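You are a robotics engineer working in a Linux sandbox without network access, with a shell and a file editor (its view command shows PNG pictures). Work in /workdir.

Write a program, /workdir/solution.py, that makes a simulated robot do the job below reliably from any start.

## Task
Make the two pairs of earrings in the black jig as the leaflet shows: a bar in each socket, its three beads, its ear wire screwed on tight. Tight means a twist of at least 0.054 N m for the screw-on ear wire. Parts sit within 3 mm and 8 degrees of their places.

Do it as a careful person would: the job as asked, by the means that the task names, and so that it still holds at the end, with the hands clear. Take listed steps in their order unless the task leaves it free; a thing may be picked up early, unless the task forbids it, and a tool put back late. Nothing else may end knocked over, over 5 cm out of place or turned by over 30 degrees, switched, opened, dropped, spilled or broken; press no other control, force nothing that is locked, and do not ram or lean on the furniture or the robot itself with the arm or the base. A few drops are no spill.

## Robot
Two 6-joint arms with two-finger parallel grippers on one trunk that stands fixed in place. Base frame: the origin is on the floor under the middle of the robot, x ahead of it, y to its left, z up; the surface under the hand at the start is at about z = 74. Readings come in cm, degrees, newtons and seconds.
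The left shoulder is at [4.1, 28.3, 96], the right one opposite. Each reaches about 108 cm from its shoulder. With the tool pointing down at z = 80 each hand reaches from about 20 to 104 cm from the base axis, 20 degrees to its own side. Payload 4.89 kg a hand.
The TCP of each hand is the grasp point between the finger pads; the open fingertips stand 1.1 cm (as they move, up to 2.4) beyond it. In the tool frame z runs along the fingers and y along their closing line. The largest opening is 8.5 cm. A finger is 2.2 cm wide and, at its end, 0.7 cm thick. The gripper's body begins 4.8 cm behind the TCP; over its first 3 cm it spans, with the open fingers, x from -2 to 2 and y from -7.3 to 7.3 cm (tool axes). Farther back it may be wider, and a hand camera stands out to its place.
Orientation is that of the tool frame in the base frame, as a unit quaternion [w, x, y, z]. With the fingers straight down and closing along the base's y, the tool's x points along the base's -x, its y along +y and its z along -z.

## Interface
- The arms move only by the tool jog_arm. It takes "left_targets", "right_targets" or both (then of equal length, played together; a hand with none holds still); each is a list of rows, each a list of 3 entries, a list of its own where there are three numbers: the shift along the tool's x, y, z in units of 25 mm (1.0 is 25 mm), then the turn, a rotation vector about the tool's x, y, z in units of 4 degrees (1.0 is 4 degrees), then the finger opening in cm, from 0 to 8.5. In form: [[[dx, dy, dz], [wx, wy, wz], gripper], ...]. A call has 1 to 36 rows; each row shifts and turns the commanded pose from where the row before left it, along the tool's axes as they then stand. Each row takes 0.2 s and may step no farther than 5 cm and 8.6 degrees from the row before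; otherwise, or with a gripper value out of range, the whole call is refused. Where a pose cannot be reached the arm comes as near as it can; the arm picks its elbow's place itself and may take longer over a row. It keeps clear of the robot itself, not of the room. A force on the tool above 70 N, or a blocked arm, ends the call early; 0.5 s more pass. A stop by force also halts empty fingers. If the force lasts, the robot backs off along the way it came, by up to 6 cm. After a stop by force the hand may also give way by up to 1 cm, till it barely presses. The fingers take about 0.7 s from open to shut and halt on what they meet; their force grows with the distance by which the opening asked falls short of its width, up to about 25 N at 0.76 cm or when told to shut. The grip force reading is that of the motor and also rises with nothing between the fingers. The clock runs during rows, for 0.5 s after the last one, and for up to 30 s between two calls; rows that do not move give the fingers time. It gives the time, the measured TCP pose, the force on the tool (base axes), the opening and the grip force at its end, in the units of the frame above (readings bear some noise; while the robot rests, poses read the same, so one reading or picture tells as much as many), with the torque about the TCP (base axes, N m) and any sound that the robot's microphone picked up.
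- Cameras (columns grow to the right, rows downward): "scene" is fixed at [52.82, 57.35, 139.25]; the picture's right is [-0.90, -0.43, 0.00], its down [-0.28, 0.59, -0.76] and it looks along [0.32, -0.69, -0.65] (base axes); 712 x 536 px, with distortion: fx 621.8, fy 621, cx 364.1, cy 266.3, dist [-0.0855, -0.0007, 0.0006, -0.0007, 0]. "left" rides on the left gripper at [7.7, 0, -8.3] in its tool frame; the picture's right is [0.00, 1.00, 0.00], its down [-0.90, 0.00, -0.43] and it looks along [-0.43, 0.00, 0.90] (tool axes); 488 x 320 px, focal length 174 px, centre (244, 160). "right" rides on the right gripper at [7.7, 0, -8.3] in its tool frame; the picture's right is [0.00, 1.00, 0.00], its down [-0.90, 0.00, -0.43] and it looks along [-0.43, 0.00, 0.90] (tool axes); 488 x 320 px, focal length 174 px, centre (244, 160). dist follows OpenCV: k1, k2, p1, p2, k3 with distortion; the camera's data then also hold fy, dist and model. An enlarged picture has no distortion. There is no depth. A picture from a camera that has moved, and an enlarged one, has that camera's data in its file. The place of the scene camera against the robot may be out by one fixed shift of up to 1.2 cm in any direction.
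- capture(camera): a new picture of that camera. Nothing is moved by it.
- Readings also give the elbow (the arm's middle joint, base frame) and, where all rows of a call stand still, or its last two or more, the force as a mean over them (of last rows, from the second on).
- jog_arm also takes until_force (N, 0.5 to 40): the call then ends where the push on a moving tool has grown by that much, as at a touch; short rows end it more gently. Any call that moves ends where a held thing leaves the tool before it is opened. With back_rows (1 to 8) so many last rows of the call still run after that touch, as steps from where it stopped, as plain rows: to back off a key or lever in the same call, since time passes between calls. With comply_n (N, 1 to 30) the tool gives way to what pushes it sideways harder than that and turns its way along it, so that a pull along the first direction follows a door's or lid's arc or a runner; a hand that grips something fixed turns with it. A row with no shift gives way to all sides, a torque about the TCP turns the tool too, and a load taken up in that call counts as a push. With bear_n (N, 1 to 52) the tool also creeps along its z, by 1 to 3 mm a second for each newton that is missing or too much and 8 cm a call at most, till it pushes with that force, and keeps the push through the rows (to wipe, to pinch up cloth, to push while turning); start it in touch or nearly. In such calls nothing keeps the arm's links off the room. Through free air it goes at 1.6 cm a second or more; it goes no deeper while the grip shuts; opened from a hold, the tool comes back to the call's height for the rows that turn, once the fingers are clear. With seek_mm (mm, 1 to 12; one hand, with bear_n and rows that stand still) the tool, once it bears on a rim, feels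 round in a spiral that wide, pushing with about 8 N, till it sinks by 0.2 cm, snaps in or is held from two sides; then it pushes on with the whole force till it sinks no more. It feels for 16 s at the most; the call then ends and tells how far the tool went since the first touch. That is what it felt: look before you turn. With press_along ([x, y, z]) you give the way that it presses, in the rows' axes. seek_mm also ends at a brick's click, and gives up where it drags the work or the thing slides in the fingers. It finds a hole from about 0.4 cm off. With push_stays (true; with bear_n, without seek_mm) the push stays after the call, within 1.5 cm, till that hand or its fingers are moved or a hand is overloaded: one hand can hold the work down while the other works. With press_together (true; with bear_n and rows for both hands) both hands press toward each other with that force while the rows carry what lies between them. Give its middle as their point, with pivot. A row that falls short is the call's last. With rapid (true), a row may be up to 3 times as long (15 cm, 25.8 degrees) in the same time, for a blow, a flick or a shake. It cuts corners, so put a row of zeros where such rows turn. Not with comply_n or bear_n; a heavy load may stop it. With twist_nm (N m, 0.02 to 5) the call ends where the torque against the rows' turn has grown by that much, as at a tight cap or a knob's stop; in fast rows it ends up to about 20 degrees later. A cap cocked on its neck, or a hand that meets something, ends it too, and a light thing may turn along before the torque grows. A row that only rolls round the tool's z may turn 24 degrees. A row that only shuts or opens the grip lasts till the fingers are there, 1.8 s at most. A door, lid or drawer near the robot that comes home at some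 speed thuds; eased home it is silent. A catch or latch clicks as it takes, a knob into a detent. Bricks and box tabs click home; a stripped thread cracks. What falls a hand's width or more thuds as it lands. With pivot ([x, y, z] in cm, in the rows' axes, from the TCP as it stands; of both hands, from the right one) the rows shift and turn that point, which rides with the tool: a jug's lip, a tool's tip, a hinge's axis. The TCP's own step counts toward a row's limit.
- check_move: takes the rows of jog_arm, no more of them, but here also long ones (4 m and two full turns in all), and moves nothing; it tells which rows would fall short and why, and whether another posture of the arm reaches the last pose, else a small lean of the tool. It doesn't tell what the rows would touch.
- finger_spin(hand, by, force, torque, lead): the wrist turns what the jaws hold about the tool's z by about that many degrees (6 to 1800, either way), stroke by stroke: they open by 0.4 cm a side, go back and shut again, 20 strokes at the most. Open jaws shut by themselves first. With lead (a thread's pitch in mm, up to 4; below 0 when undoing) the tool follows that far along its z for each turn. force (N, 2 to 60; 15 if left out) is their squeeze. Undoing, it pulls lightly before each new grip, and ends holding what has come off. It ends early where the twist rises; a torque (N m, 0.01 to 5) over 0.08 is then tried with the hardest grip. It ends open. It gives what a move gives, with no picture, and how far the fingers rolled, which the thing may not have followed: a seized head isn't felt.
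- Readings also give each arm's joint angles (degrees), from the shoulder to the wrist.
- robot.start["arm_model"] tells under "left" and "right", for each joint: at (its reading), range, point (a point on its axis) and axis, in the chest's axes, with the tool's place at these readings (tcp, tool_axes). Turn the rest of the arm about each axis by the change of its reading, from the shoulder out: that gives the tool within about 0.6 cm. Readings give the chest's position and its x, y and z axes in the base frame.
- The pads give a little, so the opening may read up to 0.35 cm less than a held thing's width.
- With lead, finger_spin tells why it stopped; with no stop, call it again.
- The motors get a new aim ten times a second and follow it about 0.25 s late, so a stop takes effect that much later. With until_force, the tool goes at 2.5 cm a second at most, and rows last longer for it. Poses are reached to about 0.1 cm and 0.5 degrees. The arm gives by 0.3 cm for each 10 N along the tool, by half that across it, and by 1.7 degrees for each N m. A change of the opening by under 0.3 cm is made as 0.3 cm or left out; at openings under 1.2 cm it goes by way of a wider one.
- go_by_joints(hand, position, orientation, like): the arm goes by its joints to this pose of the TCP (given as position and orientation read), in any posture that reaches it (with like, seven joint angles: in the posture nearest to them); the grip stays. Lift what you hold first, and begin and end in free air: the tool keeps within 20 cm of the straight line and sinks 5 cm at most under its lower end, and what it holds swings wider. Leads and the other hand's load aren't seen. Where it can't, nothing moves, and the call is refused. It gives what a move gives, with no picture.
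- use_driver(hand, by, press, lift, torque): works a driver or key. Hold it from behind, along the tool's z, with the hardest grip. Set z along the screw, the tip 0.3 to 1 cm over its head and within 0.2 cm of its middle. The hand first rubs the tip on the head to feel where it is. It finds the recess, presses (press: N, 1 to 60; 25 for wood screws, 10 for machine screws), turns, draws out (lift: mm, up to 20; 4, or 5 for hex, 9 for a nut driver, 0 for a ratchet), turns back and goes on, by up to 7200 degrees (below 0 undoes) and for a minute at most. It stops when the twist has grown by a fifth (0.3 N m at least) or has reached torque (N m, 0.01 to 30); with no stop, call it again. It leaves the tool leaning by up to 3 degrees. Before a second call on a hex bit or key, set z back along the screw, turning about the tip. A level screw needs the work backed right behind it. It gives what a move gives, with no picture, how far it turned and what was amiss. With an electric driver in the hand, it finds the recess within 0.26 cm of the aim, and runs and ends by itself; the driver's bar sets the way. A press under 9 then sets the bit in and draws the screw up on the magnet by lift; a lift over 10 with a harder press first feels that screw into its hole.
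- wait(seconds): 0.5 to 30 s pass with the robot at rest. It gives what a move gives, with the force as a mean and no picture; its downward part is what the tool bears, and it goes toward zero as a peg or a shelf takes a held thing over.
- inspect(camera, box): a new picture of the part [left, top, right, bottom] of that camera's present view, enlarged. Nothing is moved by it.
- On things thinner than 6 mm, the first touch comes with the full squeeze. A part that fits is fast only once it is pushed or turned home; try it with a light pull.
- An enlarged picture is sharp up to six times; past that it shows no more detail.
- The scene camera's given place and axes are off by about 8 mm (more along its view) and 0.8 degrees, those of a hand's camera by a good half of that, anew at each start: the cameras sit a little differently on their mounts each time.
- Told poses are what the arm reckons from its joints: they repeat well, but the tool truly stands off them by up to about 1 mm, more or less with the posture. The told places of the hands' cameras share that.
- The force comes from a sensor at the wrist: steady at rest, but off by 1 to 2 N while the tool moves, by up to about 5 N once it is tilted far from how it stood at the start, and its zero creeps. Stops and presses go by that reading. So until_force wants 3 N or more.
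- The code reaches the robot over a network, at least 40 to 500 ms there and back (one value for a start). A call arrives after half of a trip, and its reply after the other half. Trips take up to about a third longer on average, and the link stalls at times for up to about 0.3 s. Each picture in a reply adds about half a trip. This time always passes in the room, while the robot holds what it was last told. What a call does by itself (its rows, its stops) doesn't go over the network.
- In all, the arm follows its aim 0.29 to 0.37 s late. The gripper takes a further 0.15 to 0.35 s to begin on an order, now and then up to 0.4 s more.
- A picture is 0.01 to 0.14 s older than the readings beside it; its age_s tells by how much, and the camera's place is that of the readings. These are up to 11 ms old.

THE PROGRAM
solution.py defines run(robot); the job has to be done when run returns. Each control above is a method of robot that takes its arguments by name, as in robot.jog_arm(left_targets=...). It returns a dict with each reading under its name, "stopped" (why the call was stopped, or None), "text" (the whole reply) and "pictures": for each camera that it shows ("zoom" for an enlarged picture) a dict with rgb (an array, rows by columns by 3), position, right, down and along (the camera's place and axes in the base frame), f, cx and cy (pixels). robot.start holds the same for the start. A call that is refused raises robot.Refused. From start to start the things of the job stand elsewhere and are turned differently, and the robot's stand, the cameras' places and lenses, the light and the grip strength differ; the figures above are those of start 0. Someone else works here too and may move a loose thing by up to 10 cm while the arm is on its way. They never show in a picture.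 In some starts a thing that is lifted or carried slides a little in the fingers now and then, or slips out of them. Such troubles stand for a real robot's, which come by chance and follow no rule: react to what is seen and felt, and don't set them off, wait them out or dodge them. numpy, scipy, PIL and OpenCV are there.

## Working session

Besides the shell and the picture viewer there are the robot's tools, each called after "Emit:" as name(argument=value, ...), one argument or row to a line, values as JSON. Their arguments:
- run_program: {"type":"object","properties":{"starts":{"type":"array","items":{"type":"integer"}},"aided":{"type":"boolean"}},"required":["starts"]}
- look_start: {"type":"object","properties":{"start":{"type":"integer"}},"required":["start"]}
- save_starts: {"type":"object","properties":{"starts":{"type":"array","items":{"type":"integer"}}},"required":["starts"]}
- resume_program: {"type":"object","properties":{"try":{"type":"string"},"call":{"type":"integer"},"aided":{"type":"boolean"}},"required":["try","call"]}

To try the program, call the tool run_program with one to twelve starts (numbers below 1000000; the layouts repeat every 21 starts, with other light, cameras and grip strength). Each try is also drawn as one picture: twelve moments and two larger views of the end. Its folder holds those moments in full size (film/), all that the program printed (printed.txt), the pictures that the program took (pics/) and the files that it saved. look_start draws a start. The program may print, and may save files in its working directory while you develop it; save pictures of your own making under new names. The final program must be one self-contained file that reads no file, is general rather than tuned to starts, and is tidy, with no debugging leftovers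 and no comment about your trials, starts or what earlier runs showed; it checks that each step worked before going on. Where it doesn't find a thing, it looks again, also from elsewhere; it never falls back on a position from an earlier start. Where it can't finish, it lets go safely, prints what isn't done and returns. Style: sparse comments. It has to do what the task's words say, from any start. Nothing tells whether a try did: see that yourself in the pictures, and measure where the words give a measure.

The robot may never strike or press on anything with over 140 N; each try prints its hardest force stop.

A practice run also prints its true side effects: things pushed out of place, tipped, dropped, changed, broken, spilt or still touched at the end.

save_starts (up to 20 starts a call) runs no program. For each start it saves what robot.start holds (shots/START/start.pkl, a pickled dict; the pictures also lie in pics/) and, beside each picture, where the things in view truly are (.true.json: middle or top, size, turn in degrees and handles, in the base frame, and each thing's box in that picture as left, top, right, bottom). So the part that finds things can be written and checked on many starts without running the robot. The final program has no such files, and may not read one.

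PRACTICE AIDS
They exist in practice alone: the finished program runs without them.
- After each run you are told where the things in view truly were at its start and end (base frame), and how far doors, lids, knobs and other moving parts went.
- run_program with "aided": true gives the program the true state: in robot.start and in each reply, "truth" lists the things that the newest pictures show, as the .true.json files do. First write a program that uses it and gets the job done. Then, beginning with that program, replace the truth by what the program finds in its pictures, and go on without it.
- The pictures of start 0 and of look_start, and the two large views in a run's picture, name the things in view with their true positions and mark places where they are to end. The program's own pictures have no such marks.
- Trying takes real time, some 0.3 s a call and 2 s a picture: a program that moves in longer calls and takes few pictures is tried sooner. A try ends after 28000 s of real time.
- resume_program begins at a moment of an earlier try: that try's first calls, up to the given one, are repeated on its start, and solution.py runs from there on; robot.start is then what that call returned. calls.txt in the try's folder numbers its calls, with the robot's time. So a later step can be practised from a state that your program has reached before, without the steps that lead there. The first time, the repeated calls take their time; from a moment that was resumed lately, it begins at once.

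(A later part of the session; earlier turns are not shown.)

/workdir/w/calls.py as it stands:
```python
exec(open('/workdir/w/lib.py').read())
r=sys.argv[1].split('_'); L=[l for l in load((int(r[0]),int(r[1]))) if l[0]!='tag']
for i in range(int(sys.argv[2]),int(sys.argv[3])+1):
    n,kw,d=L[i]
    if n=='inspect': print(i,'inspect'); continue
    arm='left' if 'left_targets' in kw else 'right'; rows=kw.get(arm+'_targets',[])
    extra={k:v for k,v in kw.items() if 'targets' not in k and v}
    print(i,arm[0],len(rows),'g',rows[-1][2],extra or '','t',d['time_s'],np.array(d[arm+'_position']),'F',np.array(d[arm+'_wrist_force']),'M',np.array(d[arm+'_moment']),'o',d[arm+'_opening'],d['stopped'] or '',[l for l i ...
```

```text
truly, at the end (base frame, cm): earring bar middle [84.2, 6.4, 78.8], turned -90.0 degrees; chunky pink bicone middle [84.2, 2.0, 80.3], turned 175.0 degrees; silver rondelle middle [84.3, -2.4, 79.1], turned 2.0 degrees; chunky pink bicone middle [84.2, 6.5, 77.9], turned 113.0 degrees; earring bar middle [84.2, 2.0, 78.8], turned 149.0 degrees; chunky pink bicone middle [84.1, 6.5, 80.3], turned 15.0 degrees; chunky pink bicone middle [84.2, 1.9, 77.9], turned 157.0 degrees; earring bar middle [84.2, -2.4, 78.8], turned -89.0 degrees; chunky purple bicone middle [84.2, -2.5, 77.9], turned 22.0 degrees; silver rondelle middle [84.1, 2.0, 79.1], turned 113.0 degrees; chunky teal bicone middle [84.3, -2.4, 80.3], turned 0.0 degrees; earring bar middle [84.2, -6.8, 78.8], turned -89.0 degrees; chunky purple bicone middle [84.1, -6.8, 77.9], turned 69.0 degrees; silver rondelle middle [84.1, -6.8, 79.1], turned 18.0 degrees; chunky teal bicone middle [84.1, -6.8, 80.3], turned 78.0 degrees; screw-on ear wire middle [84.2, -2.1, 82.9], turned -98.0 degrees
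ight [84.2 -0.2 76.4] 0.04 [ 0.34 -0.07  0.4  -0.6  -0.56  0.13] 0.99
37 leaflet [ 16.2  -10.    -2.48] 4.200000000000003 0.89
94 survey missing [] t 107.3
106 FORCED DROP bar 0 [0.78 8.59 1.94]
109 TROUBLE bar 0 <run_path>.Trouble: forced None 0.19
130 push bar True 0.23 [-0.04 -0.03] [ 0.  -0.4  0. ]
144 FORCED DROP bar 1 [-3.21  2.5   2.56]
147 TROUBLE bar 1 <run_path>.Trouble: forced None 0.0
165 plan bar 1 left [-4.72  2.11 -1.07] lies 95 tilt 45 [ 0.8  -0.    2.18] 2.7 4.8 None t 209.8
171 LAY DOWN bar 1
189 TROUBLE bar 1 <run_path>.Trouble: the hand was stopped on its way stopped in row 1 (left hand): the held thing left the tool; the commanded pose is now the measured one 0.0
257 FORCED DROP pink 0 [-3.79  7.62  7.49]
260 TROUBLE pink 0 <run_path>.Trouble: forced None 0.0
293 plan pink 1 left [-4.75  7.72 -0.95] lies 88 tilt 28 [0.86 0.   2.17] 2.4525745215497365 6.4 None t 411.1
300 LAY DOWN pink 1
333 TROUBLE purple 2 <run_path>.Trouble: the purple is not where it was None 2.79
337 not there purple [-15.02  -9.19  -0.91]
343 plan purple 2 right [-13.48 -17.02  -0.95] lies 90 tilt 0 [-0.   -0.    1.77] 2.882981496451616 1.5 None t 492.1
349 LAY DOWN purple 2
402 FORCED DROP rondelle 0 [-0.79  5.59  8.33]
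405 TROUBLE rondelle 0 <run_path>.Trouble: forced None 0.0
431 plan rondelle 0 left [12.91  3.17 -1.9 ] lies 89 tilt -28 [-0.64 -0.    2.14] 1.8233771957669997 5.8 None t 627.8
437 LAY DOWN rondelle 0
547 FORCED DROP pink 1 [-0.69  1.38  8.68]
550 TROUBLE pink 1 <run_path>.Trouble: forced None 0.0
591 LAY DOWN pink 1
666 FORCED DROP wire 0 [1.44 7.67 8.32]
669 TROUBLE wire 0 <run_path>.Trouble: forced None 0.0
684 plan wire 0 left [2.34 6.98 0.06] lies 90 tilt 0 [ 2.4  -0.44  2.24] 2.35 4.7 None t 1002.3
690 LAY DOWN wire 0
716 push wire True 0.17 [-0.01 -0.01] [-3.7  -1.41  3.1 ]
719 caught? 0.66 0.63 0.3 of 0.32 lean 44
737 push wire True 0.13 [0.   0.08] [0.5 0.8 3.3]
740 caught? 0.7 0.69 0.3 of 0.33 lean 51
756 FORCED DROP wire 2 [-2.01 -3.24  8.23]
759 TROUBLE wire 2 <run_path>.Trouble: forced None 0.0
777 push wire True 0.36 [-0.04  0.02] [0.8 0.4 3.5]
780 caught? 0.76 0.75 0.03 of 0.29 lean 50
787 push wire True 0.1 [0.13 0.17] [1.4 1.1 2.9]
790 caught? 0.7 0.7 0.37 of 0.42 lean 50
796 plan wire 3 right [-15.83 -17.22  -1.11] lies 88 tilt 0 [0.45 1.03 1.84] 3.8698105619572565 3.5 None t 1191.7
802 LAY DOWN wire 3
826 push wire True 0.12 [-0.04 -0.02] [-4.6  -1.31  3.4 ]
829 caught? 0.76 0.79 0.31 of 0.37 lean 52
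calls 837 real 1792 cpu 229

start 16: the program ran to its end; ended at 1051 s after 675 calls; force stops 0; side effects: none; picture: runs/040_start16/film.png
truly, at the start (base frame, cm): earring bar middle [89.7, 13.3, 77.6], turned -90.0 degrees; chunky pink bicone middle [71.7, -7.0, 75.6], turned -109.0 degrees; silver rondelle middle [69.5, 8.0, 75.2], turned 25.0 degrees; chunky pink bicone middle [80.9, 23.8, 75.6], turned 180.0 degrees; earring bar middle [89.7, 17.9, 77.6], turned -90.0 degrees; chunky pink bicone middle [69.2, 24.0, 75.6], turned -116.0 degrees; silver rondelle middle [65.2, -13.5, 74.4], turned -159.0 degrees; chunky pink bicone middle [73.7, 28.7, 74.8], turned -54.0 degrees; earring bar middle [89.7, -13.7, 77.6], turned -90.0 degrees; chunky purple bicone middle [76.0, -14.5, 75.6], turned -134.0 degrees; silver rondelle middle [94.2, -28.1, 74.4], turned -159.0 degrees; chunky teal bicone middle [68.8, 12.7, 75.6], turned 162.0 degrees; earring bar middle [89.7, -18.3, 77.6], turned -90.0 degrees; chunky purple bicone middle [84.8, -34.0, 74.8], turned -34.0 degrees; silver rondelle middle [64.6, 14.4, 74.4], turned 83.0 degrees; chunky teal bicone middle [83.3, -21.5, 75.6], turned -135.0 degrees
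truly, at the end (base frame, cm): chunky pink bicone middle [84.3, 2.0, 77.9], turned -68.0 degrees; chunky pink bicone middle [84.3, 6.4, 77.9], turned 66.0 degrees; chunky pink bicone middle [84.3, 2.0, 80.3], turned -135.0 degrees; silver rondelle middle [84.3, -2.4, 79.1], turned -140.0 degrees; chunky pink bicone middle [84.2, 6.5, 80.3], turned -1.0 degrees; earring bar middle [84.2, -2.4, 78.8], turned -93.0 degrees; chunky purple bicone middle [84.2, -2.3, 77.9], turned 23.0 degrees; chunky teal bicone middle [84.3, -6.8, 80.3], turned -179.0 degrees; earring bar middle [84.2, -6.8, 78.8], turned -89.0 degrees; chunky purple bicone middle [84.3, -6.9, 77.9], turned 19.0 degrees; chunky teal bicone middle [84.3, -2.4, 80.3], turned 0.0 degrees; screw-on ear wire middle [84.3, 6.1, 82.9], turned 101.0 degrees; screw-on ear wire middle [84.0, 2.2, 82.9], turned -43.0 degrees; screw-on ear wire middle [73.7, -0.6, 75.3], turned -55.0 degrees; screw-on ear wire middle [88.6, 1.1, 76.3], turned -77.0 degrees
18 cal left [84.22 -0.29 76.48] 0.06 [ 0.28 -0.   -0.14  0.21 -0.1  -0.06] 0.99
35 cal right [84.26 -0.22 76.5 ] -0.07 [-0.18  0.18 -0.23 -0.08  0.31  0.49] 0.97
37 leaflet [17.8   1.6  -2.48] 5.600000000000005 0.89
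92 survey missing [] t 114.5
103 FORCED DROP bar 0 [ 3.09 13.04  2.1 ]
106 TROUBLE bar 0 <run_path>.Trouble: forced None 0.0
179 FORCED DROP bar 3 [  3.6  -14.16   3.41]
182 TROUBLE bar 3 <run_path>.Trouble: forced None 0.0
262 FORCED DROP purple 2 [-3.39 -1.58  8.54]
265 TROUBLE purple 2 <run_path>.Trouble: forced None 0.0
335 FORCED DROP rondelle 0 [-12.82  11.79   6.7 ]
338 TROUBLE rondelle 0 <run_path>.Trouble: forced None 0.0
362 LAY DOWN rondelle 0
487 FORCED DROP teal 2 [-0.56 -4.78  8.52]
490 TROUBLE teal 2 <run_path>.Trouble: forced None 0.0
508 plan teal 2 right [ 2.42 -2.13  0.24] lies 89 tilt 0 [0.8  0.   2.18] 2.4 2.9 None t 772.0
514 LAY DOWN teal 2
578 push wire True 0.06 [-0.09 -0.11] [ 0.8 -2.8  1.3]
581 caught? 0.63 0.63 0.37 of 0.39 lean 51
594 FORCED DROP wire 1 [-9.79  2.35  2.67]
597 TROUBLE wire 1 <run_path>.Trouble: forced None 0.0
619 push wire True 0.08 [-0.08 -0.03] [-0.3  0.2  1.8]
624 caught? 0.36 0.3 0.31 of 0.37 lean 0
638 FORCED DROP wire 2 [-0.33 -1.44  7.71]
641 TROUBLE wire 2 <run_path>.Trouble: forced None 0.0
660 GAVE UP 2 the wire cannot be grasped [array([-15.97,  -5.88,  -1.13]), array([ 4.53,  1.02, -1.24])]
661 plan wire 3 right [-15.97  -5.88  -1.13] lies 88 tilt 0 [0.93 0.93 1.86] 4.472599458004116 2.3 None t 988.2
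667 LAY DOWN wire 3
674 GAVE UP 3 the wire cannot be grasped [array([ 4.53,  1.02, -1.24]), array([-9.47, -0.06, -1.15])]
675 Traceback (most recent call last):
  File "solution.py", line 1583, in run
    assemble(bench)
    ~~~~~~~~^^^^^^^
  File "solution.py", line 1556, in assemble
    add_part(bench, socket)
    ~~~~~~~~^^^^^^^^^^^^^^^
  File "solution.py", line 1636, in add_part
    _add_part(bench, socket)
    ~~~~~~~~~^^^^^^^^^^^^^^^
  File "solution.py", line 1365, in add_part
    drag(bench, part)
    ~~~~^^^^^^^^^^^^^
  File "solution.py", line 1202, in drag
    arm, pose, way = dragging(bench, part)
                     ~~~~~~~~^^^^^^^^^^^^^
  File "solution.py", line 1109, in dragging
    raise LookupError(f'the {part.name} cannot be grasped')
LookupError: the wire cannot be grasped

Stopped because the wire cannot be grasped. Not done: 
calls 676 real 1518 cpu 201

start 18: the program ran to its end; ended at 1279 s after 708 calls; force stops 0; side effects: none; picture: runs/040_start18/film.png
truly, at the start (base frame, cm): earring bar middle [89.7, 8.3, 77.6], turned -90.0 degrees; chunky pink bicone middle [80.6, -18.8, 75.6], turned -3.0 degrees; silver rondelle middle [75.4, 18.7, 75.2], turned 128.0 degrees; chunky pink bicone middle [68.3, 0.0, 75.6], turned 28.0 degrees; earring bar middle [89.7, 12.9, 77.6], turned -90.0 degrees; chunky pink bicone middle [68.7, 5.6, 75.6], turned -166.0 degrees; silver rondelle middle [71.9, 22.7, 74.4], turned 111.0 degrees; chunky pink bicone middle [65.4, 10.8, 74.8], turned -40.0 degrees; earring bar middle [89.7, -18.7, 77.6], turned -90.0 degrees; chunky purple bicone middle [70.6, -15.1, 75.6], turned 41.0 degrees; silver rondelle middle [71.0, -7.2, 75.2], turned -125.0 degrees; chunky teal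 bicone middle [75.6, 5.0, 75.6], turned -75.0 degrees; earring bar middle [89.7, -23.3, 77.6], turned -90.0 degrees; chunky purple bicone middle [88.6, -37.8, 74.8], turned -6.0 degrees; silver rondelle middle [70.3, -22.0, 75.2], turned -87.0 degrees; chunky teal bicone middle [75.4, -27.2, 75.6], turned -40.0 degrees
truly, at the end (base frame, cm): earring bar middle [84.2, -3.0, 78.8], turned -90.0 degrees; chunky pink bicone middle [84.1, -3.0, 80.3], turned 0.0 degrees; silver rondelle middle [84.2, 1.5, 79.1], turned -169.0 degrees; chunky pink bicone middle [84.2, 1.5, 80.3], turned -45.0 degrees; chunky pink bicone middle [84.2, 1.5, 77.9], turned 159.0 degrees; silver rondelle middle [84.2, -11.9, 79.1], turned 134.0 degrees; chunky pink bicone middle [84.1, -3.1, 77.9], turned -20.0 degrees; earring bar middle [84.2, -7.4, 78.8], turned -92.0 degrees; chunky purple bicone middle [84.2, -7.4, 77.9], turned 23.0 degrees; silver rondelle middle [84.2, -3.0, 79.1], turned -140.0 degrees; chunky teal bicone middle [84.2, -11.8, 80.3], turned -105.0 degrees; earring bar middle [84.2, -11.8, 78.8], turned -90.0 degrees; chunky purple bicone middle [84.2, -11.8, 77.9], turned 22.0 degrees; silver rondelle middle [84.1, -7.4, 79.1], turned -56.0 degrees; chunky teal bicone middle [84.1, -7.4, 80.3], turned 1.0 degrees; screw-on ear wire middle [84.4, -3.3, 82.9], turned 124.0 degrees
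18 cal left [84.2  -5.25 76.47] 0.27 [-0.07 -0.2  -0.45  0.37  0.28  0.06] 0.99
35 cal right [84.16 -5.21 76.51] -0.15 [ 0.3   0.21  0.02  0.25 -0.02 -0.24] 0.98
37 leaflet [18.2   3.2  -2.48] -9.799999999999999 0.91
92 survey missing [] t 135.9
103 FORCED DROP bar 0 [1.87 4.25 2.5 ]
106 TROUBLE bar 0 <run_path>.Trouble: forced None 0.0
109 TROUBLE outer ile "solution.py", line 761, in look
    self.travel(arm, pose)
    ~~~~~~~~~~~^^^^^^^^^^^
  File "solution.py", line 745, in travel
    return arm.go(*stops, goal, settle=1, brisk=not arm.load)
           ~~~~~~^^^^^^^^^^^^^^^^^^^^^^^^^^^^^^^^^^^^^^^^^^^^
  File "solution.py", line 279, in go
    raise Trouble('the hand was stopped on its way')
<run_path>.Trouble: the hand was stopped on its way

122 FORCED DROP bar 1 [ 4.28 10.95  3.28]
125 TROUBLE bar 1 <run_path>.Trouble: forced None 0.0
190 push bar True 0.26 [0.02 0.02] [-0.1 -0.2 -0.3]
213 LAY DOWN pink 0
227 leaflet [18.2   3.2  -2.48] -9.799999999999999 0.89
328 FORCED DROP purple 3 [-1.53 -8.98  7.36]
331 TROUBLE purple 3 <run_path>.Trouble: forced None 0.0
336 not there purple [-13.6  -10.    -0.88]
419 FORCED DROP rondelle 3 [-8.81 20.83  4.5 ]
422 TROUBLE rondelle 3 <run_path>.Trouble: forced None 0.0
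467 FORCED DROP pink 0 [0.79 3.77 7.33]
470 TROUBLE pink 0 <run_path>.Trouble: forced None 0.0
563 plan wire 0 left [-3.41 27.76 -1.78] lies 70 tilt 0 [-0.57  0.88  1.81] 3.6475569811821797 4.9 None t 991.5
570 LAY DOWN wire 0
584 FORCED DROP wire 0 [-0.34  9.69  6.37]
587 TROUBLE wire 0 <run_path>.Trouble: forced None 0.0
605 push wire True 0.08 [ 0.05 -0.09] [ 0.2 -0.7  2.4]
608 caught? 0.68 0.64 0.33 of 0.36 lean 34
630 push wire True 0.1 [0.05 0.08] [ 0.1 -1.7  2. ]
633 caught? 0.66 0.68 0.37 of 0.4 lean 49
651 push wire True 0.11 [0.1  0.04] [-0.5 -1.4  2. ]
654 caught? 0.68 0.67 0.37 of 0.35 lean 43
668 FORCED DROP wire 3 [ -6.17 -14.29   4.54]
671 TROUBLE wire 3 <run_path>.Trouble: forced None 0.0
690 push wire True 0.28 [-0.01  0.02] [-0.69 -2.2   3.  ]
693 caught? 0.76 0.74 0.01 of 0.29 lean 53
698 push wire True 0.06 [0.13 0.08] [-1.1 -1.8  2.3]
701 caught? 0.71 0.7 0.39 of 0.42 lean 53
calls 709 real 1664 cpu 197

start 19: the program ran to its end; ended at 2185 s after 1015 calls; force stops 0; side effects: none; picture: runs/040_start19/film.png
truly, at the start (base frame, cm): earring bar middle [89.7, 3.3, 77.6], turned -90.0 degrees; chunky pink bicone middle [85.6, -23.7, 75.6], turned -94.0 degrees; silver rondelle middle [65.4, -12.4, 74.4], turned 149.0 degrees; chunky pink bicone middle [68.4, -19.6, 75.6], turned -43.0 degrees; earring bar middle [89.7, 7.9, 77.6], turned -90.0 degrees; chunky pink bicone middle [83.6, 3.0, 75.6], turned -43.0 degrees; silver rondelle middle [85.6, 7.2, 75.2], turned 134.0 degrees; chunky pink bicone middle [68.9, 8.6, 75.6], turned -178.0 degrees; earring bar middle [89.7, -23.7, 77.6], turned -90.0 degrees; chunky purple bicone middle [62.9, -34.2, 74.7], turned 137.0 degrees; silver rondelle middle [65.9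, -25.1, 74.4], turned 60.0 degrees; chunky teal bicone middle [73.7, -29.7, 75.6], turned -48.0 degrees; earring bar middle [89.7, -28.3, 77.6], turned -90.0 degrees; chunky purple bicone middle [89.5, -43.9, 74.8], turned -137.0 degrees; silver rondelle middle [68.9, -2.3, 75.2], turned -18.0 degrees; chunky teal bicone middle [71.6, -34.6, 75.6], turned -56.0 degrees
truly, at the end (base frame, cm): earring bar middle [84.2, -16.8, 78.8], turned 150.0 degrees; chunky pink bicone middle [84.3, -8.0, 80.3], turned 74.0 degrees; silver rondelle middle [84.3, -16.8, 79.1], turned 9.0 degrees; chunky pink bicone middle [84.2, -3.6, 80.3], turned 2.0 degrees; earring bar middle [84.2, -3.6, 78.8], turned -90.0 degrees; chunky pink bicone middle [84.1, -3.7, 77.9], turned -24.0 degrees; chunky pink bicone middle [84.1, -8.0, 77.9], turned 157.0 degrees; earring bar middle [84.2, -8.0, 78.8], turned -88.0 degrees; chunky purple bicone middle [84.3, -16.8, 77.9], turned 65.0 degrees; silver rondelle middle [84.1, -12.4, 79.1], turned 146.0 degrees; chunky teal bicone middle [84.2, -12.4, 80.3], turned -150.0 degrees; earring bar middle [84.2, -12.4, 78.8], turned -90.0 degrees; chunky purple bicone middle [84.1, -12.4, 77.9], turned 67.0 degrees; silver rondelle middle [84.1, -8.0, 79.1], turned -2.0 degrees; chunky teal bicone middle [84.3, -16.9, 80.3], turned 29.0 degrees; screw-on ear wire middle [75.1, -19.0, 75.3], turned -118.0 degrees
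held thing left the tool; the commanded pose is now the measured one 0.0
775 FORCED DROP pink 1 [ 0.91 -9.55  5.94]
778 TROUBLE pink 1 <run_path>.Trouble: forced None 0.0
789 plan pink 1 right [ -0.76 -13.13  -0.93] lies 90 tilt 0 [-0. -0.  2.] 2.9883925094430728 2.1 None t 1831.5
795 LAY DOWN pink 1
823 not there teal [-10.4  -19.5   -0.88]
876 push wire True 0.27 [-0.01 -0.05] [4.29 1.13 2.5 ]
879 caught? 0.71 0.7 0.04 of 0.36 lean 53
885 push wire True 0.28 [ 0.17 -0.1 ] [3.39 1.22 1.8 ]
888 caught? 0.59 0.68 0.01 of 0.31 lean 53
893 push wire True 0.26 [-0.09  0.07] [4.1  0.43 2.1 ]
896 caught? 0.62 0.69 0.05 of 0.38 lean 53
901 push wire True 0.24 [0.07 0.06] [3.89 0.83 2.7 ]
904 caught? 0.65 0.69 0.02 of 0.3 lean 53
910 push wire True 0.3 [-0.01 -0.13] [4.1  0.63 1.8 ]
913 caught? 0.67 0.67 0.01 of 0.34 lean 51
918 push wire True 0.3 [ 0.16 -0.14] [4.29 0.93 2.  ]
921 caught? 0.66 0.66 0.01 of 0.33 lean 51
926 push wire True 0.3 [-0.17  0.05] [3.69 1.02 1.5 ]
929 caught? 0.67 0.65 0.02 of 0.32 lean 51
930 LAY DOWN wire 0
946 leaflet [13.4   3.2  -2.48] 1.400000000000004 0.78
950 plan wire 0 right [-18.87  11.14  -1.85] lies 93 tilt 0 [-1.08  0.9   1.88] 4.227510586247811 2.7 None t 2068.2
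957 LAY DOWN wire 0
980 push wire True 0.13 [ 0.04 -0.  ] [-0.3 -1.3  0.5]
983 caught? 0.65 0.67 0.3 of 0.33 lean 51
1000 FORCED DROP wire 1 [-3.08  1.42  8.42]
1003 TROUBLE wire 1 <run_path>.Trouble: forced None 0.0
1014 GAVE UP 1 the wire cannot be grasped [array([  0.53, -18.1 ,  -1.21]), array([-8.32, -9.61, -1.08]), array([-1.17, -0.95,  0.28])]
1015 GAVE UP 2 the wire cannot be grasped [array([  0.53, -18.1 ,  -1.21]), array([-8.32, -9.61, -1.08]), array([-1.17, -0.95,  0.28])]
1015 Traceback (most recent call last):
  File "solution.py", line 1583, in run
    assemble(bench)
    ~~~~~~~~^^^^^^^
  File "solution.py", line 1556, in assemble
    add_part(bench, socket)
    ~~~~~~~~^^^^^^^^^^^^^^^
  File "solution.py", line 1636, in add_part
    _add_part(bench, socket)
    ~~~~~~~~~^^^^^^^^^^^^^^^
  File "solution.py", line 1365, in add_part
    drag(bench, part)
    ~~~~^^^^^^^^^^^^^
  File "solution.py", line 1202, in drag
    arm, pose, way = dragging(bench, part)
                     ~~~~~~~~^^^^^^^^^^^^^
  File "solution.py", line 1109, in dragging
    raise LookupError(f'the {part.name} cannot be grasped')
LookupError: the wire cannot be grasped

Stopped because the wire cannot be grasped. Not done: earring 4: wire, tightening
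calls 1016 real 3185 cpu 924

start 54: the program ran to its end; ended at 1342 s after 738 calls; force stops 0; side effects: none; picture: runs/040_start54/film.png
truly, at the start (base frame, cm): earring bar middle [61.7, 4.7, 77.6], turned 0.0 degrees; chunky pink bicone middle [69.7, -12.9, 75.6], turned 65.0 degrees; silver rondelle middle [63.4, -14.0, 75.2], turned -1.0 degrees; chunky pink bicone middle [85.1, -8.1, 75.6], turned 102.0 degrees; earring bar middle [57.1, 4.7, 77.6], turned 0.0 degrees; chunky pink bicone middle [62.7, -9.5, 75.6], turned 71.0 degrees; silver rondelle middle [53.8, -13.2, 75.2], turned 148.0 degrees; chunky pink bicone middle [46.4, -0.7, 74.8], turned -94.0 degrees; earring bar middle [88.7, 4.7, 77.6], turned 0.0 degrees; chunky purple bicone middle [90.1, -17.1, 75.6], turned 81.0 degrees; silver rondelle middle [63.0, -6.1, 75.2], turned -115.0 degrees; chunky teal bicone middle [94.9, -19.7, 74.8], turned 64.0 degrees; earring bar middle [93.3, 4.7, 77.6], turned 0.0 degrees; chunky purple bicone middle [107.0, -9.3, 74.8], turned -60.0 degrees; silver rondelle middle [86.0, -15.7, 75.2], turned -142.0 degrees; chunky teal bicone middle [98.5, -11.6, 75.6], turned -57.0 degrees
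truly, at the end (base frame, cm): earring bar middle [73.0, -0.8, 78.8], turned 0.0 degrees; chunky pink bicone middle [68.6, -0.8, 80.3], turned 90.0 degrees; silver rondelle middle [81.8, -0.9, 79.1], turned -4.0 degrees; chunky pink bicone middle [73.1, -0.9, 80.3], turned 180.0 degrees; earring bar middle [68.6, -0.8, 78.8], turned 1.0 degrees; chunky pink bicone middle [73.1, -0.9, 77.9], turned 22.0 degrees; silver rondelle middle [68.6, -0.7, 79.1], turned 173.0 degrees; chunky pink bicone middle [68.6, -0.8, 77.9], turned -66.0 degrees; earring bar middle [77.4, -0.8, 78.8], turned 0.0 degrees; chunky purple bicone middle [77.4, -0.9, 77.9], turned 64.0 degrees; silver rondelle middle [73.1, -0.9, 79.1], turned -134.0 degrees; chunky teal bicone middle [81.8, -0.9, 80.3], turned -1.0 degrees; earring bar middle [81.8, -0.8, 78.8], turned 0.0 degrees; chunky purple bicone middle [81.9, -0.9, 77.9], turned -159.0 degrees; silver rondelle middle [77.4, -0.9, 79.1], turned 132.0 degrees; chunky teal bicone middle [77.4, -0.9, 80.3], turned -53.0 degrees
18 cal left [75.17 -0.9  76.47] 90.16 [ 0.59  0.09 -0.01  0.49 -0.07  0.08] 0.97
35 cal right [75.21 -0.85 76.47] 90.57 [ 0.22  0.19 -0.21  0.47 -0.16  0.21] 0.99
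38 leaflet [15.4   1.2  -2.48] 5.600000000000005 0.99
98 survey missing [] t 159.0
130 FORCED DROP bar 1 [3.32 8.99 2.89]
133 TROUBLE bar 1 <run_path>.Trouble: forced None 0.0
173 FORCED DROP bar 2 [ 3.22 -2.32  1.97]
176 TROUBLE bar 2 <run_path>.Trouble: forced None 0.0
293 FORCED DROP purple 3 [ 1.77 -4.8   8.3 ]
296 TROUBLE purple 3 <run_path>.Trouble: forced None 0.0
349 FORCED DROP rondelle 1 [-3.04  3.56  7.48]
352 TROUBLE rondelle 1 <run_path>.Trouble: forced None 0.0
460 FORCED DROP teal 2 [-0.56 -4.08  6.91]
463 TROUBLE teal 2 <run_path>.Trouble: forced None 0.0
547 push wire True 0.34 [-0.05 -0.07] [0.63 2.59 3.8 ]
550 caught? 0.67 0.67 -0.0 of 0.32 lean 39
555 push wire True 0.06 [ 0.07 -0.12] [1.42 1.99 3.5 ]
558 caught? 0.72 0.67 0.37 of 0.41 lean 39
564 plan wire 1 left [ 7.46 28.1  -1.88] lies 86 tilt 0 [-1.24  0.75  1.93] 3.2972045602479128 3.0 None t 905.9
571 LAY DOWN wire 1
591 FORCED DROP wire 1 [-8.62 -1.4   3.83]
594 TROUBLE wire 1 <run_path>.Trouble: forced None 0.0
616 push wire True 0.08 [0.02 0.02] [1.91 1.18 5.4 ]
619 caught? 0.6 0.61 0.34 of 0.36 lean 53
625 plan wire 2 right [ -9.44 -11.76  -1.08] lies 89 tilt 0 [-0.5   0.    1.93] 2.5 1.5 None t 1138.3
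631 LAY DOWN wire 2
653 push wire True 0.3 [-0.02  0.02] [2.31 0.88 5.5 ]
656 caught? 0.64 0.64 0.02 of 0.31 lean 49
662 push wire True 0.34 [ 0.17 -0.06] [2.01 0.88 5.  ]
665 caught? 0.62 0.64 0.01 of 0.3 lean 45
670 push wire True 0.27 [-0.04  0.06] [2.7  0.47 2.9 ]
673 caught? 0.67 0.67 0.27 of 0.4 lean 48
677 caught? 0.64 0.66 0.28 of 0.3 lean 48
690 FORCED DROP wire 3 [-3.45 -5.94  7.28]
693 TROUBLE wire 3 <run_path>.Trouble: forced None 0.0
700 plan wire 3 right [-6.85 -4.93 -1.09] lies 88 tilt -12 [-0.5  -0.    2.06] 2.5 1.8 None t 1262.3
706 LAY DOWN wire 3
728 push wire True 0.1 [0.03 0.01] [3.3  0.47 4.9 ]
731 caught? 0.72 0.69 0.34 of 0.32 lean 51
calls 739 real 1755 cpu 190
```

```bash
cd /workdir; python3 w/calls.py 40_18 103 110 | cut -c1-250; grep -v "^[0-9]*   \| spot \| held \| grip " runs/040_start19/notes.txt | cut -c1-170 | sed -n 5,75p; cat w/states.py w/replay.py
```

```text
103 l 11 g 0.0  t 161.8 [86.07 -0.99 83.69] F [-0.3  0.   0.5] M [-0.01 -0.05  0.  ] o 0.21  
104 l 1 g 1.01  t 163.9 [86.08 -0.98 83.72] F [-0.3  0.2  0.4] M [-0.03 -0.04  0.  ] o 0.99  
105 l 3 g 1.01  t 165.4 [86.08 -0.98 83.72] F [-0.3  0.1  0.5] M [ 0.   -0.05  0.  ] o 0.99  
106 l 1 g 0.0  t 167.0 [86.07 -0.97 83.93] F [-0.5  0.4  3.7] M [-0.06 -0.05 -0.02] o 0.0  
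107 l 1 g 0.0  t 168.2 [86.07 -0.97 83.93] F [-0.5  0.3  3.8] M [-0.03 -0.05 -0.01] o 0.0  
108 inspect
109 l 3 g 0.0 {'rapid': True} t 170.3 [84.9   1.27 87.51] F [-0.2 -0.2  0.5] M [ 0.02 -0.01  0.  ] o 0.0 stopped in row 3 (left hand): the held thing left the tool; the commanded pose is now the measured one 
110 l 10 g 0.0 {'rapid': True} t 173.4 [ 47.96  35.67 103.88] F [ 0.7 -0.7  0.3] M [ 0.09  0.1  -0.02] o 0.0  
96 plan bar 0 left [ 5.38 18.14 -1.14] lies 0 tilt 0 [-0.   -0.    4.78] 1.5 1.1 (-15, 0) t 139.7
107 push bar True -0.03 [0.03 0.  ] [0.3 0.7 0.3]
114 plan bar 1 left [ 5.39 13.57 -1.12] lies 0 tilt 6 [ 0.31 -0.01  4.76] 1.5 1.5 (-15, 6) t 168.6
121 FORCED DROP bar 1 [2.82 8.2  2.59]
124 TROUBLE bar 1 <run_path>.Trouble: forced None 0.0
166 plan bar 1 right [  5.53 -13.49  -1.15] lies 0 tilt 0 [-0.   -0.    4.78] 1.5 1.0 (15, 0) t 272.0
215 plan bar 1 right [  5.54 -13.44  -1.17] lies 0 tilt 0 [-0.   -0.    4.78] 1.5 1.1 (-15, 0) t 427.8
226 push bar True -0.05 [-0.03 -0.01] [0.5 0.2 1.9]
233 plan bar 2 right [  5.54 -18.08  -1.15] lies 0 tilt 0 [-0.   -0.01  4.78] 1.5 1.0 (0, 0) t 454.4
245 push bar True 0.03 [-0.03 -0.02] [0.9 0.4 0.8]
430 plan bar 3 right [ 4.7   7.88 -1.05] lies 94 tilt 0 [0.   0.   1.93] 2.7 6.6 None t 1246.1
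436 LAY DOWN bar 3
444 plan bar 3 right [-14.4   -3.83  -1.04] lies 96 tilt 20 [ 0.51 -0.02  2.12] 2.4474815151369333 3.7 None t 1273.2
452 LAY DOWN bar 3
461 plan bar 3 right [-12.42   3.04  -1.07] lies 91 tilt -36 [ 1.66 -0.    3.89] 1.5 4.7 (30, 55) t 1307.9
470 FORCED DROP bar 3 [-10.51   1.25   1.72]
473 TROUBLE bar 3 <run_path>.Trouble: forced None 0.0
484 plan bar 3 right [-10.58   1.48  -1.03] lies 96 tilt 12 [0.52 0.02 2.01] 2.8483988773759767 2.9 None t 1356.7
490 LAY DOWN bar 3
499 plan bar 3 right [-12.41  -0.22  -1.06] lies 91 tilt -36 [ 1.67 -0.    3.88] 1.5 4.7 (29, 55) t 1383.1
510 push bar True 0.26 [0.02 0.05] [-0.6 -0.6 -1.1]
515 push bar False -0.05 [0.09 0.03] [-1.4 -0.9  0.9]
524 plan pink 0 right [-0.68 13.2  -0.9 ] lies 0 tilt 0 [0.   0.   1.78] 2.4 1.6 (45, 0) t 1420.1
537 push pink True -0.07 [0.   0.02] [0.7 1.2 1.9]
545 plan pink 1 left [-15.4   18.73  -0.95] lies 0 tilt 6 [ 0.8  -0.    1.78] 2.4 2.0 (-45, 6) t 1462.4
558 push pink True -0.04 [-0.03  0.04] [0.7 0.7 1.7]
566 plan purple 2 right [  5.37 -33.66  -1.69] lies 0 tilt 0 [0.   0.   1.78] 2.8 1.0 (45, 0) t 1498.8
573 FORCED DROP purple 2 [-3.03 -2.99  7.21]
576 TROUBLE purple 2 <run_path>.Trouble: forced None 0.0
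600 plan purple 2 right [-16.24  -1.63  -0.91] lies 76 tilt -36 [-0.8  -0.    1.93] 2.0 5.9 (0, 40) t 1540.7
612 push purple True -0.05 [-0.05 -0.01] [ 0.6 -0.4 -1.5]
619 plan purple 3 right [-21.3  -24.02  -1.7 ] lies 55 tilt -12 [-0.   -0.    2.06] 2.8 1.7 (1, 43) t 1576.3
632 push purple True -0.01 [0.11 0.01] [-0.6 -0.9 -0.5]
635 plan rondelle 0 left [ 1.32 17.46 -1.32] lies 0 tilt 0 [ 0.5  -0.    2.18] 2.5 1.9 (-15, 0) t 1494.3
648 push rondelle True -0.11 [0.06 0.03] [ 0.7 -0.2  1.5]
651 plan rondelle 1 right [-15.32   7.88  -1.29] lies 0 tilt 0 [0.5  0.   2.18] 2.5 1.6 (15, 0) t 1609.2
665 push rondelle True -0.04 [ 0.08 -0.02] [ 0.3 -0.2  0.7]
668 plan rondelle 2 right [-18.27 -14.95  -2.06] lies 0 tilt 0 [-0.8  -0.    2.18] 2.5 2.2 (15, 0) t 1661.5
675 FORCED DROP rondelle 2 [-1.84  0.01  8.08]
678 TROUBLE rondelle 2 <run_path>.Trouble: forced None 0.0
692 plan rondelle 2 right [-1.75 -0.09 -0.01] lies 0 tilt 0 [-0.8 -0.   2.3] 2.5 3.7 (15, 0) t 1692.5
704 push rondelle True 0.02 [ 0.02 -0.02] [1.  0.5 1. ]
707 plan rondelle 3 right [-18.77  -2.25  -2.1 ] lies 0 tilt 0 [-0.5  -0.    2.18] 2.5 1.4 (15, 0) t 1716.9
728 plan rondelle 3 right [ -4.78 -12.23  -1.26] lies 0 tilt 0 [0.   0.   2.18] 2.5 1.6 (15, 0) t 1742.3
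740 push rondelle True -0.03 [ 0.05 -0.01] [ 0.5 -0.1  1.4]
747 plan pink 0 right [-15.8   -9.46  -0.88] lies 0 tilt 0 [0.8  0.   2.18] 2.0 3.0 (22, 0) t 1771.3
761 push pink True -0.01 [-0.02  0.07] [ 0.8 -0.6  1.3]
768 plan pink 1 right [  1.43 -13.5   -0.89] lies 0 tilt 0 [0.8  0.   1.78] 2.8 1.6 (22, 0) t 1804.0
775 FORCED DROP pink 1 [ 0.91 -9.55  5.94]
778 TROUBLE pink 1 <run_path>.Trouble: forced None 0.0
789 plan pink 1 right [ -0.76 -13.13  -0.93] lies 90 tilt 0 [-0. -0.  2.] 2.9883925094430728 2.1 None t 1831.5
795 LAY DOWN pink 1
804 plan pink 1 right [-9.49  2.87 -0.93] lies 89 tilt -36 [-0.5   0.    2.06] 2.8 4.2 (8, 55) t 1859.8
816 push pink True -0.03 [0.08 0.01] [-1.09 -2.3  -0.8 ]
823 not there teal [-10.4  -19.5   -0.88]
829 plan teal 2 right [-12.45 -12.24  -0.94] lies 88 tilt -36 [-0.5  -0.    2.06] 2.8 3.7 (8, 52) t 1900.8
841 push teal True -0.01 [0.02 0.03] [-0.09 -1.7   0.7 ]
848 plan teal 3 right [-12.54 -24.43  -0.88] lies 0 tilt 0 [0.   0.   1.78] 2.4 1.0 (7, 0) t 1933.4
860 push teal True -0.05 [ 0.08 -0.02] [0.3 0.3 1.3]
863 plan wire 0 left [-14.19  14.2   -0.96] lies 89 tilt -36 [-0.8   0.    2.06] 2.5 4.1 (-22, 53) t 1637.0
876 push wire True 0.27 [-0.01 -0.05] [4.29 1.13 2.5 ]
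879 caught? 0.71 0.7 0.04 of 0.36 lean 53
885 push wire True 0.28 [ 0.17 -0.1 ] [3.39 1.22 1.8 ]
888 caught? 0.59 0.68 0.01 of 0.31 lean 53
893 push wire True 0.26 [-0.09  0.07] [4.1  0.43 2.1 ]
896 caught? 0.62 0.69 0.05 of 0.38 lean 53
901 push wire True 0.24 [0.07 0.06] [3.89 0.83 2.7 ]
904 caught? 0.65 0.69 0.02 of 0.3 lean 53
910 push wire True 0.3 [-0.01 -0.13] [4.1  0.63 1.8 ]
913 caught? 0.67 0.67 0.01 of 0.34 lean 51
918 push wire True 0.3 [ 0.16 -0.14] [4.29 0.93 2.  ]
import sys,pickle,io,contextlib; sys.path.insert(0,'/workdir/w')
import replay as rp
def state(b):
    P=lambda p:p and (p.name,p.centre.tolist(),p.R.tolist(),p.seen)
    return dict(arms=[(a.jig.origin.tolist(),float(a.jig.yaw),a.fix.tolist(),float(a.grip),P(a.load)) for a in b.arms],loose=[P(p) for p in b.loose],stacks=[[P(p) for p in s] for s in b.stacks],tight=sorted(b.tight))
for a in sys.argv[1:]:
    r=tuple(map(int,a.split('_'))); g={}; f=rp.rundir(r)+'/solution.py'
    exec(compile(open(f).read(),f,'exec'),g); R=rp.Replay(r); g['REC']=R; out=[]
    plan=g['plan']
    def spy(bench,part,socket,tried):
        out.append(dict(state(bench),call=R.i-1,part=bench.loose.index(part),socket=socket)); return plan(bench,part,socket,tried)
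    g['plan']=spy
    with contextlib.redirect_stdout(io.StringIO()):
        try: g['_run'](R)
        except BaseException as e: pass
    pickle.dump(out,open(rp.rundir(r)+'/states.pkl','wb')); print(a,len(out),R.i,len(R.log),flush=True)
import pickle,sys,glob,cv2,numpy as np,os
def rundir(n): return glob.glob(f'/workdir/runs/{n:03d}_*' if isinstance(n,int) else f'/workdir/runs/{n[0]:03d}_start{n[1]}')[0]
class End(BaseException): pass
class Replay:
    class Refused(Exception): pass
    def __init__(s,n):
        s.log=[l for l in pickle.load(open(rundir(n)+'/log.pkl','rb')) if l[0]!='tag']; s.i=1; s.start=s.dec(s.log[0][2])
    def dec(s,reply):
        d=dict(reply); d['pictures']={k:dict(p,rgb=cv2.imdecode(p['rgb'],1)) for k,p in reply['pictures'].items()}; return d
    def tag(s,*a,**k): pass
    def __getattr__(s,name):
        def call(**kw):
            if s.i>=len(s.log) or s.log[s.i][0]!=name: raise End(f'call {s.i} {name}')
            s.i+=1; s.last=s.dec(s.log[s.i-1][2]); return s.last
        return call
def replay(n,src=None):
    g={}; f=src or rundir(n)+'/solution.py'
    exec(compile(open(f).read(),f,'exec'),g); np.set_printoptions(precision=2,suppress=True,linewidth=200)
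    r=Replay(n); g['REC']=r
    try: g.get('_run',g['run'])(r)
    except BaseException as e:
        tb=e.__traceback__; fr=[]
        while tb: fr.append(tb.tb_frame); tb=tb.tb_next
        print('END',repr(e),r.i); return g,{f.f_code.co_name:f.f_locals for f in fr}
    return g,{}
```

```bash
cd /workdir && (python3 w/states.py 40_11 40_16 40_5 40_12 > /tmp/st1.log 2>&1 &); (python3 w/states.py 40_19 40_3 > /tmp/st2.log 2>&1 &); awk '$1>=124 && $1<=430' runs/040_start19/notes.txt | cut -c1-110 | awk '{printf "%s | ", $0} END {print ""}' | sed 's/  */ /g' | cut -c1-7000
```

```text
124 TROUBLE bar 1 <run_path>.Trouble: forced None 0.0 | 129 ex bar 0.35 [ 5.09 13.79 -1.07] 98 | 129 ex rondelle 0.57 [ 5.37 13.73 -1.4 ] 0 | 129 ex wire 0.46 [ 5.13 13.53 -1.28] 0 | 129 ex bar 0.36 [ 5.47 13.53 -1.49] 125 propped | 166 ex bar 0.74 [ 5.53 -13.49 -1.15] 0 | 166 plan bar 1 right [ 5.53 -13.49 -1.15] lies 0 tilt 0 [-0. -0. 4.78] 1.5 1.0 (15, 0) t 272.0 | 168 re bar 0.81 [-0.01 -0.01 -0. ] 0 | 171 grip bar right 0.2 [ 0.01 -0.01 -0.07] | 172 TROUBLE bar 1 <run_path>.Trouble: the hand was stopped on its way stopped in row 2 (right hand): the held | 177 ex bar 0.74 [ 5.54 -13.44 -1.17] 0 | 187 ex bead 0.33 [-1.92 -8.74 -0.7 ] 73 | 187 ex bar 0.54 [-2.45 -8.97 -0.83] 90 | 187 ex rondelle 0.57 [-1.8 -9.86 0.07] 89 | 187 ex wire 0.57 [-2.17 -8.98 -1.17] 85 | 187 ex bar 0.56 [-2.52 -8.95 -0.42] 91 propped | 191 ex bead 0.29 [-2. -8.69 -0.68] 76 | 191 ex bar 0.51 [-3.32 -9.63 -1.17] 90 | 191 ex rondelle 0.49 [-2.18 -9.07 -1.08] 88 | 191 ex wire 0.55 [-1.53 -9.07 0.16] 91 | 191 ex bar 0.5 [-3.39 -9.58 -1.36] 90 propped | 195 ex bead 0.32 [-2.15 -8.66 0.2 ] 62 | 195 ex bar 0.48 [-2.21 -8.98 -0.99] 96 | 195 ex rondelle 0.59 [-2.38 -8.86 -0.83] 88 | 195 ex wire 0.54 [-2.3 -9.02 -1.05] 91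 | 195 ex bar 0.47 [ -2.78 -10.03 -0.24] 100 propped | 195 spot [-2.4 -9.3] None None | 215 plan bar 1 right [ 5.54 -13.44 -1.17] lies 0 tilt 0 [-0. -0. 4.78] 1.5 1.1 (-15, 0) t 427.8 | 217 re bar 0.8 [ 0. -0. 0.] 0 | 220 grip bar right 0.2 [ 0. -0.07 0.01] | 223 re bar 0.84 [-0.01 -0.05 -0. ] 0 | 223 held 0.84 [ 0. -0.05 0. ] [-0. -0.27] | 224 socket 0.58 [-0.01 -0. -0. ] | 226 push True -0.05 [0.5 0.2 1.9] | 226 push True -0.05 [0.5 0.2 1.9] | 226 push bar True -0.05 [-0.03 -0.01] [0.5 0.2 1.9] | 229 re bar 0.77 [-0.02 -0. -0. ] 0 | 233 ex bar 0.78 [ 5.54 -18.08 -1.15] 0 | 233 plan bar 2 right [ 5.54 -18.08 -1.15] lies 0 tilt 0 [-0. -0.01 4.78] 1.5 1.0 (0, 0) t 454.4 | 235 re bar 0.79 [ 0.01 -0.05 0. ] 0 | 239 grip bar right 0.2 [ 0.02 0.07 -0.02] | 242 re bar 0.56 [ 0. -0.03 0.01] 0 | 242 held 0.56 [-0. -0.03 -0.01] [-0.01 0.1 ] | 243 socket 0.57 [-0.01 -0. -0. ] | 245 push True 0.03 [0.9 0.4 0.8] | 245 push True 0.03 [0.9 0.4 0.8] | 245 push bar True 0.03 [-0.03 -0.02] [0.9 0.4 0.8] | 248 re bar 0.8 [-0.02 0.01 -0. ] 0 | 254 ex bar 0.28 [ 5.45 -13.41 -1.31] 0 | 254 ex rondelle 0.67 [ 5.35 -13.41 -1.49] 0 | 254 ex wire 0.55 [ 5.52 -13.38 -1.45] 0 | 254 ex bar 0.35 [ 5.51 -13.51 -1.24] 121 propped | 258 ex bar 0.33 [ 5.61 -13.68 -1.38] 0 | 258 ex rondelle 0.76 [ 5.53 -13.63 -1.19] 28 | 258 ex wire 0.46 [ 5.68 -13.46 -1.51] 0 | 258 ex bar 0.33 [ 5.56 -13.51 -1.22] 120 propped | 262 ex bar 0.36 [ 5.58 -13.25 -1.4 ] 0 | 262 ex rondelle 0.74 [ 5.59 -13.47 -1.35] 25 | 262 ex wire 0.48 [ 5.55 -13.57 -1.38] 0 | 262 ex bar 0.31 [ 5.54 -13.46 -1.21] 116 propped | 262 spot [ 6. -13.6] None None | 266 ex bar 0.3 [ 5.43 -13.36 -1.23] 0 | 266 ex rondelle 0.69 [ 5.47 -13.41 -1.2 ] 43 | 266 ex wire 0.48 [ 5.55 -13.47 -1.48] 0 | 266 ex bar 0.37 [ 5.51 -13.48 -1.38] 47 propped | 266 spot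 [ 4.7 -13. ] None None | 272 ex bead 0.33 [-1.93 -8.74 -0.58] 73 | 272 ex bar 0.53 [-2.64 -8.99 -0.04] 90 | 272 ex rondelle 0.5 [-1.87 -9.89 -1.06] 90 | 272 ex wire 0.57 [-2.18 -8.97 -1.13] 85 | 272 ex bar 0.54 [-2.53 -8.94 -0.27] 91 propped | 276 ex bead 0.3 [-2.01 -8.66 -0.74] 95 | 276 ex bar 0.5 [-3.32 -9.61 -1.25] 90 | 276 ex rondelle 0.76 [-1.99 -7.44 0.01] 94 | 276 ex wire 0.57 [-1.58 -8.71 -0.94] 63 | 276 ex bar 0.49 [-3.55 -9.55 -1.47] 90 propped | 280 ex bead 0.28 [-2.09 -8.68 0.15] 69 | 280 ex bar 0.47 [ -2.89 -10.04 -0.59] 102 | 280 ex rondelle 0.65 [-2.36 -8.96 -0.97] 89 | 280 ex wire 0.57 [-2.29 -8.92 -0.79] 85 | 280 ex bar 0.46 [ -2.74 -10.06 -0.72] 97 propped | 280 spot [-2.4 -9. ] None None | 286 ex bar 0.27 [ 5.2 -13.51 -1.18] 0 | 286 ex rondelle 0.64 [ 5.34 -13.4 -1.44] 0 | 286 ex wire 0.51 [ 5.41 -13.35 -1.45] 0 | 286 ex bar 0.35 [ 5.49 -13.52 -1.19] 123 propped | 286 spot [ 6. -13.6] None None | 290 ex bar 0.36 [ 5.45 -17.99 -1.08] 93 | 290 ex rondelle 0.61 [ 5.62 -18.03 -1.5 ] 0 | 290 ex wire 0.49 [ 5.41 -17.93 -1.44] 0 | 290 ex bar 0.36 [ 5.54 -17.97 -1.75] 87 propped | 290 spot [ 5.9 -18.4] None None | 294 ex bar 0.36 [ 5.43 -13.38 -1.06] 13 | 294 ex rondelle 0.67 [ 5.48 -13.4 -1.24] 26 | 294 ex wire 0.52 [ 5.51 -13.34 -1.43] 0 | 294 ex bar 0.38 [ 5.53 -13.44 -1.41] 65 propped | 294 spot [ 5. -12.8] None None | 298 ex bar 0.36 [ 5.45 -17.9 -1.27] 11 | 298 ex rondelle 0.63 [ 5.49 -17.92 -1.5 ] 0 | 298 ex wire 0.51 [ 5.49 -17.91 -1.45] 0 | 298 ex bar 0.32 [ 5.57 -17.92 -1.32] 94 propped | 298 spot [ 5. -17.3] None None | 305 ex bar 0.42 [ 5.24 18.21 -1.13] 24 | 305 ex rondelle 0.73 [ 5.25 18.15 -1.4 ] 0 | 305 ex wire 0.65 [ 5.24 18.13 -1.41] 0 | 305 ex bar 0.38 [ 5.33 18.16 -1.17] 123 propped | 309 ex bar 0.35 [ 5.19 18.09 -1.38] 0 | 309 ex rondelle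 0.63 [ 5.25 18.02 -1.54] 0 | 309 ex wire 0.46 [ 5.21 18.03 -1.51] 0 | 309 ex bar 0.33 [ 5.26 18.11 -1.41] 102 propped | 309 spot [ 5.8 18.4] None None | 313 ex bar 0.42 [ 5.27 13.55 -1.26] 11 | 313 ex rondelle 0.69 [ 5.25 13.53 -1.47] 0 | 313 ex wire 0.57 [ 5.31 13.51 -1.33] 0 | 313 ex bar 0.36 [ 5.43 13.6 -1.44] 77 propped | 317 ex bar 0.4 [ 5.3 13.48 -1.14] 0 | 317 ex rondelle 0.64 [ 5.21 13.39 -1.48] 0 | 317 ex wire 0.43 [ 5.23 13.44 -1.5 ] 0 | 317 ex bar 0.35 [ 5.4 13.56 -1.36] 121 propped | 317 spot [ 6. 13.5] None None | 321 ex bar 0.33 [ 5.17 13.48 -1.2 ] 0 | 321 ex rondelle 0.63 [ 5.23 13.51 -1.46] 0 | 321 ex wire 0.61 [ 5.23 13.49 -1.41] 0 | 321 ex bar 0.34 [ 5.16 13.67 -1.32] 65 propped | 325 ex bar 0.39 [ 5.28 13.5 -1.16] 0 | 325 ex rondelle 0.68 [ 5.24 13.45 -1.53] 0 | 325 ex wire 0.51 [ 5.23 13.44 -1.46] 0 | 325 ex bar 0.39 [ 5.39 13.52 -1.34] 79 propped | 325 spot [ 4.6 13.2] None None | 329 ex bar 0.4 [ 5.24 18.08 -1.25] 13 | 329 ex rondelle 0.63 [ 5.25 18.09 -1.52] 0 | 329 ex wire 0.58 [ 5.28 18.05 -1.49] 0 | 329 ex bar 0.34 [ 5.25 18.09 -1.46] 97 propped | 333 ex bar 0.39 [ 5.2 18.04 -1.36] 0 | 333 ex rondelle 0.7 [ 5.39 17.96 -1.53] 0 | 333 ex wire 0.52 [ 5.33 17.92 -1.43] 0 | 333 ex bar 0.34 [ 5.39 18.07 -1.38] 108 propped | 333 spot [ 4.8 17.3] None None | 344 ex bar 0.31 [ 5.47 -18.02 -1.29] 0 | 344 ex rondelle 0.68 [ 5.57 -18.12 -1.32] 28 | 344 ex wire 0.54 [ 5.43 -17.94 -1.43] 0 | 344 ex bar 0.34 [ 5.53 -18.06 -1.21] 125 propped | 344 spot [ 5.3 -19. ] None None | 363 ex bar 0.29 [ 5.26 18.14 -1.24] 0 | 363 ex rondelle 0.71 [ 5.23 18.06 -1.47] 0 | 363 ex wire 0.58 [ 5.14 18.09 -1.34] 0 | 363 ex bar 0.42 [ 5.41 18.14 -1.29] 128 propped | 367 ex bar 0.33 [ 5.28 18.12 -1.17] 0 | 367 ex rondelle 0.69 [ 5.22 17.98 -1.46] 0 | 367 ex wire 0.45 [ 5.22 18.05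 -1.51] 0 | 367 ex bar 0.33 [ 5.36 18.19 -1.35] 125 propped | 367 spot [ 4.8 19. ] None None | 402 ex bar 0.34 [ 5.48 -18.24 -1.2 ] 0 | 402 ex rondelle 0.65 [ 5.56 -18.29 -1.5 ] 0 | 402 ex wire 0.47 [ 5.42 -18.03 -1.43] 0 | 402 ex bar 0.38 [ 5.56 -18.08 -1.51] 59 propped | 402 spot [ 5.3 -17.7] None None | 406 ex bar 0.3 [ 5.53 -18.23 -1.21] 0 | 406 ex rondelle 0.62 [ 5.4 -18.11 -1.
```

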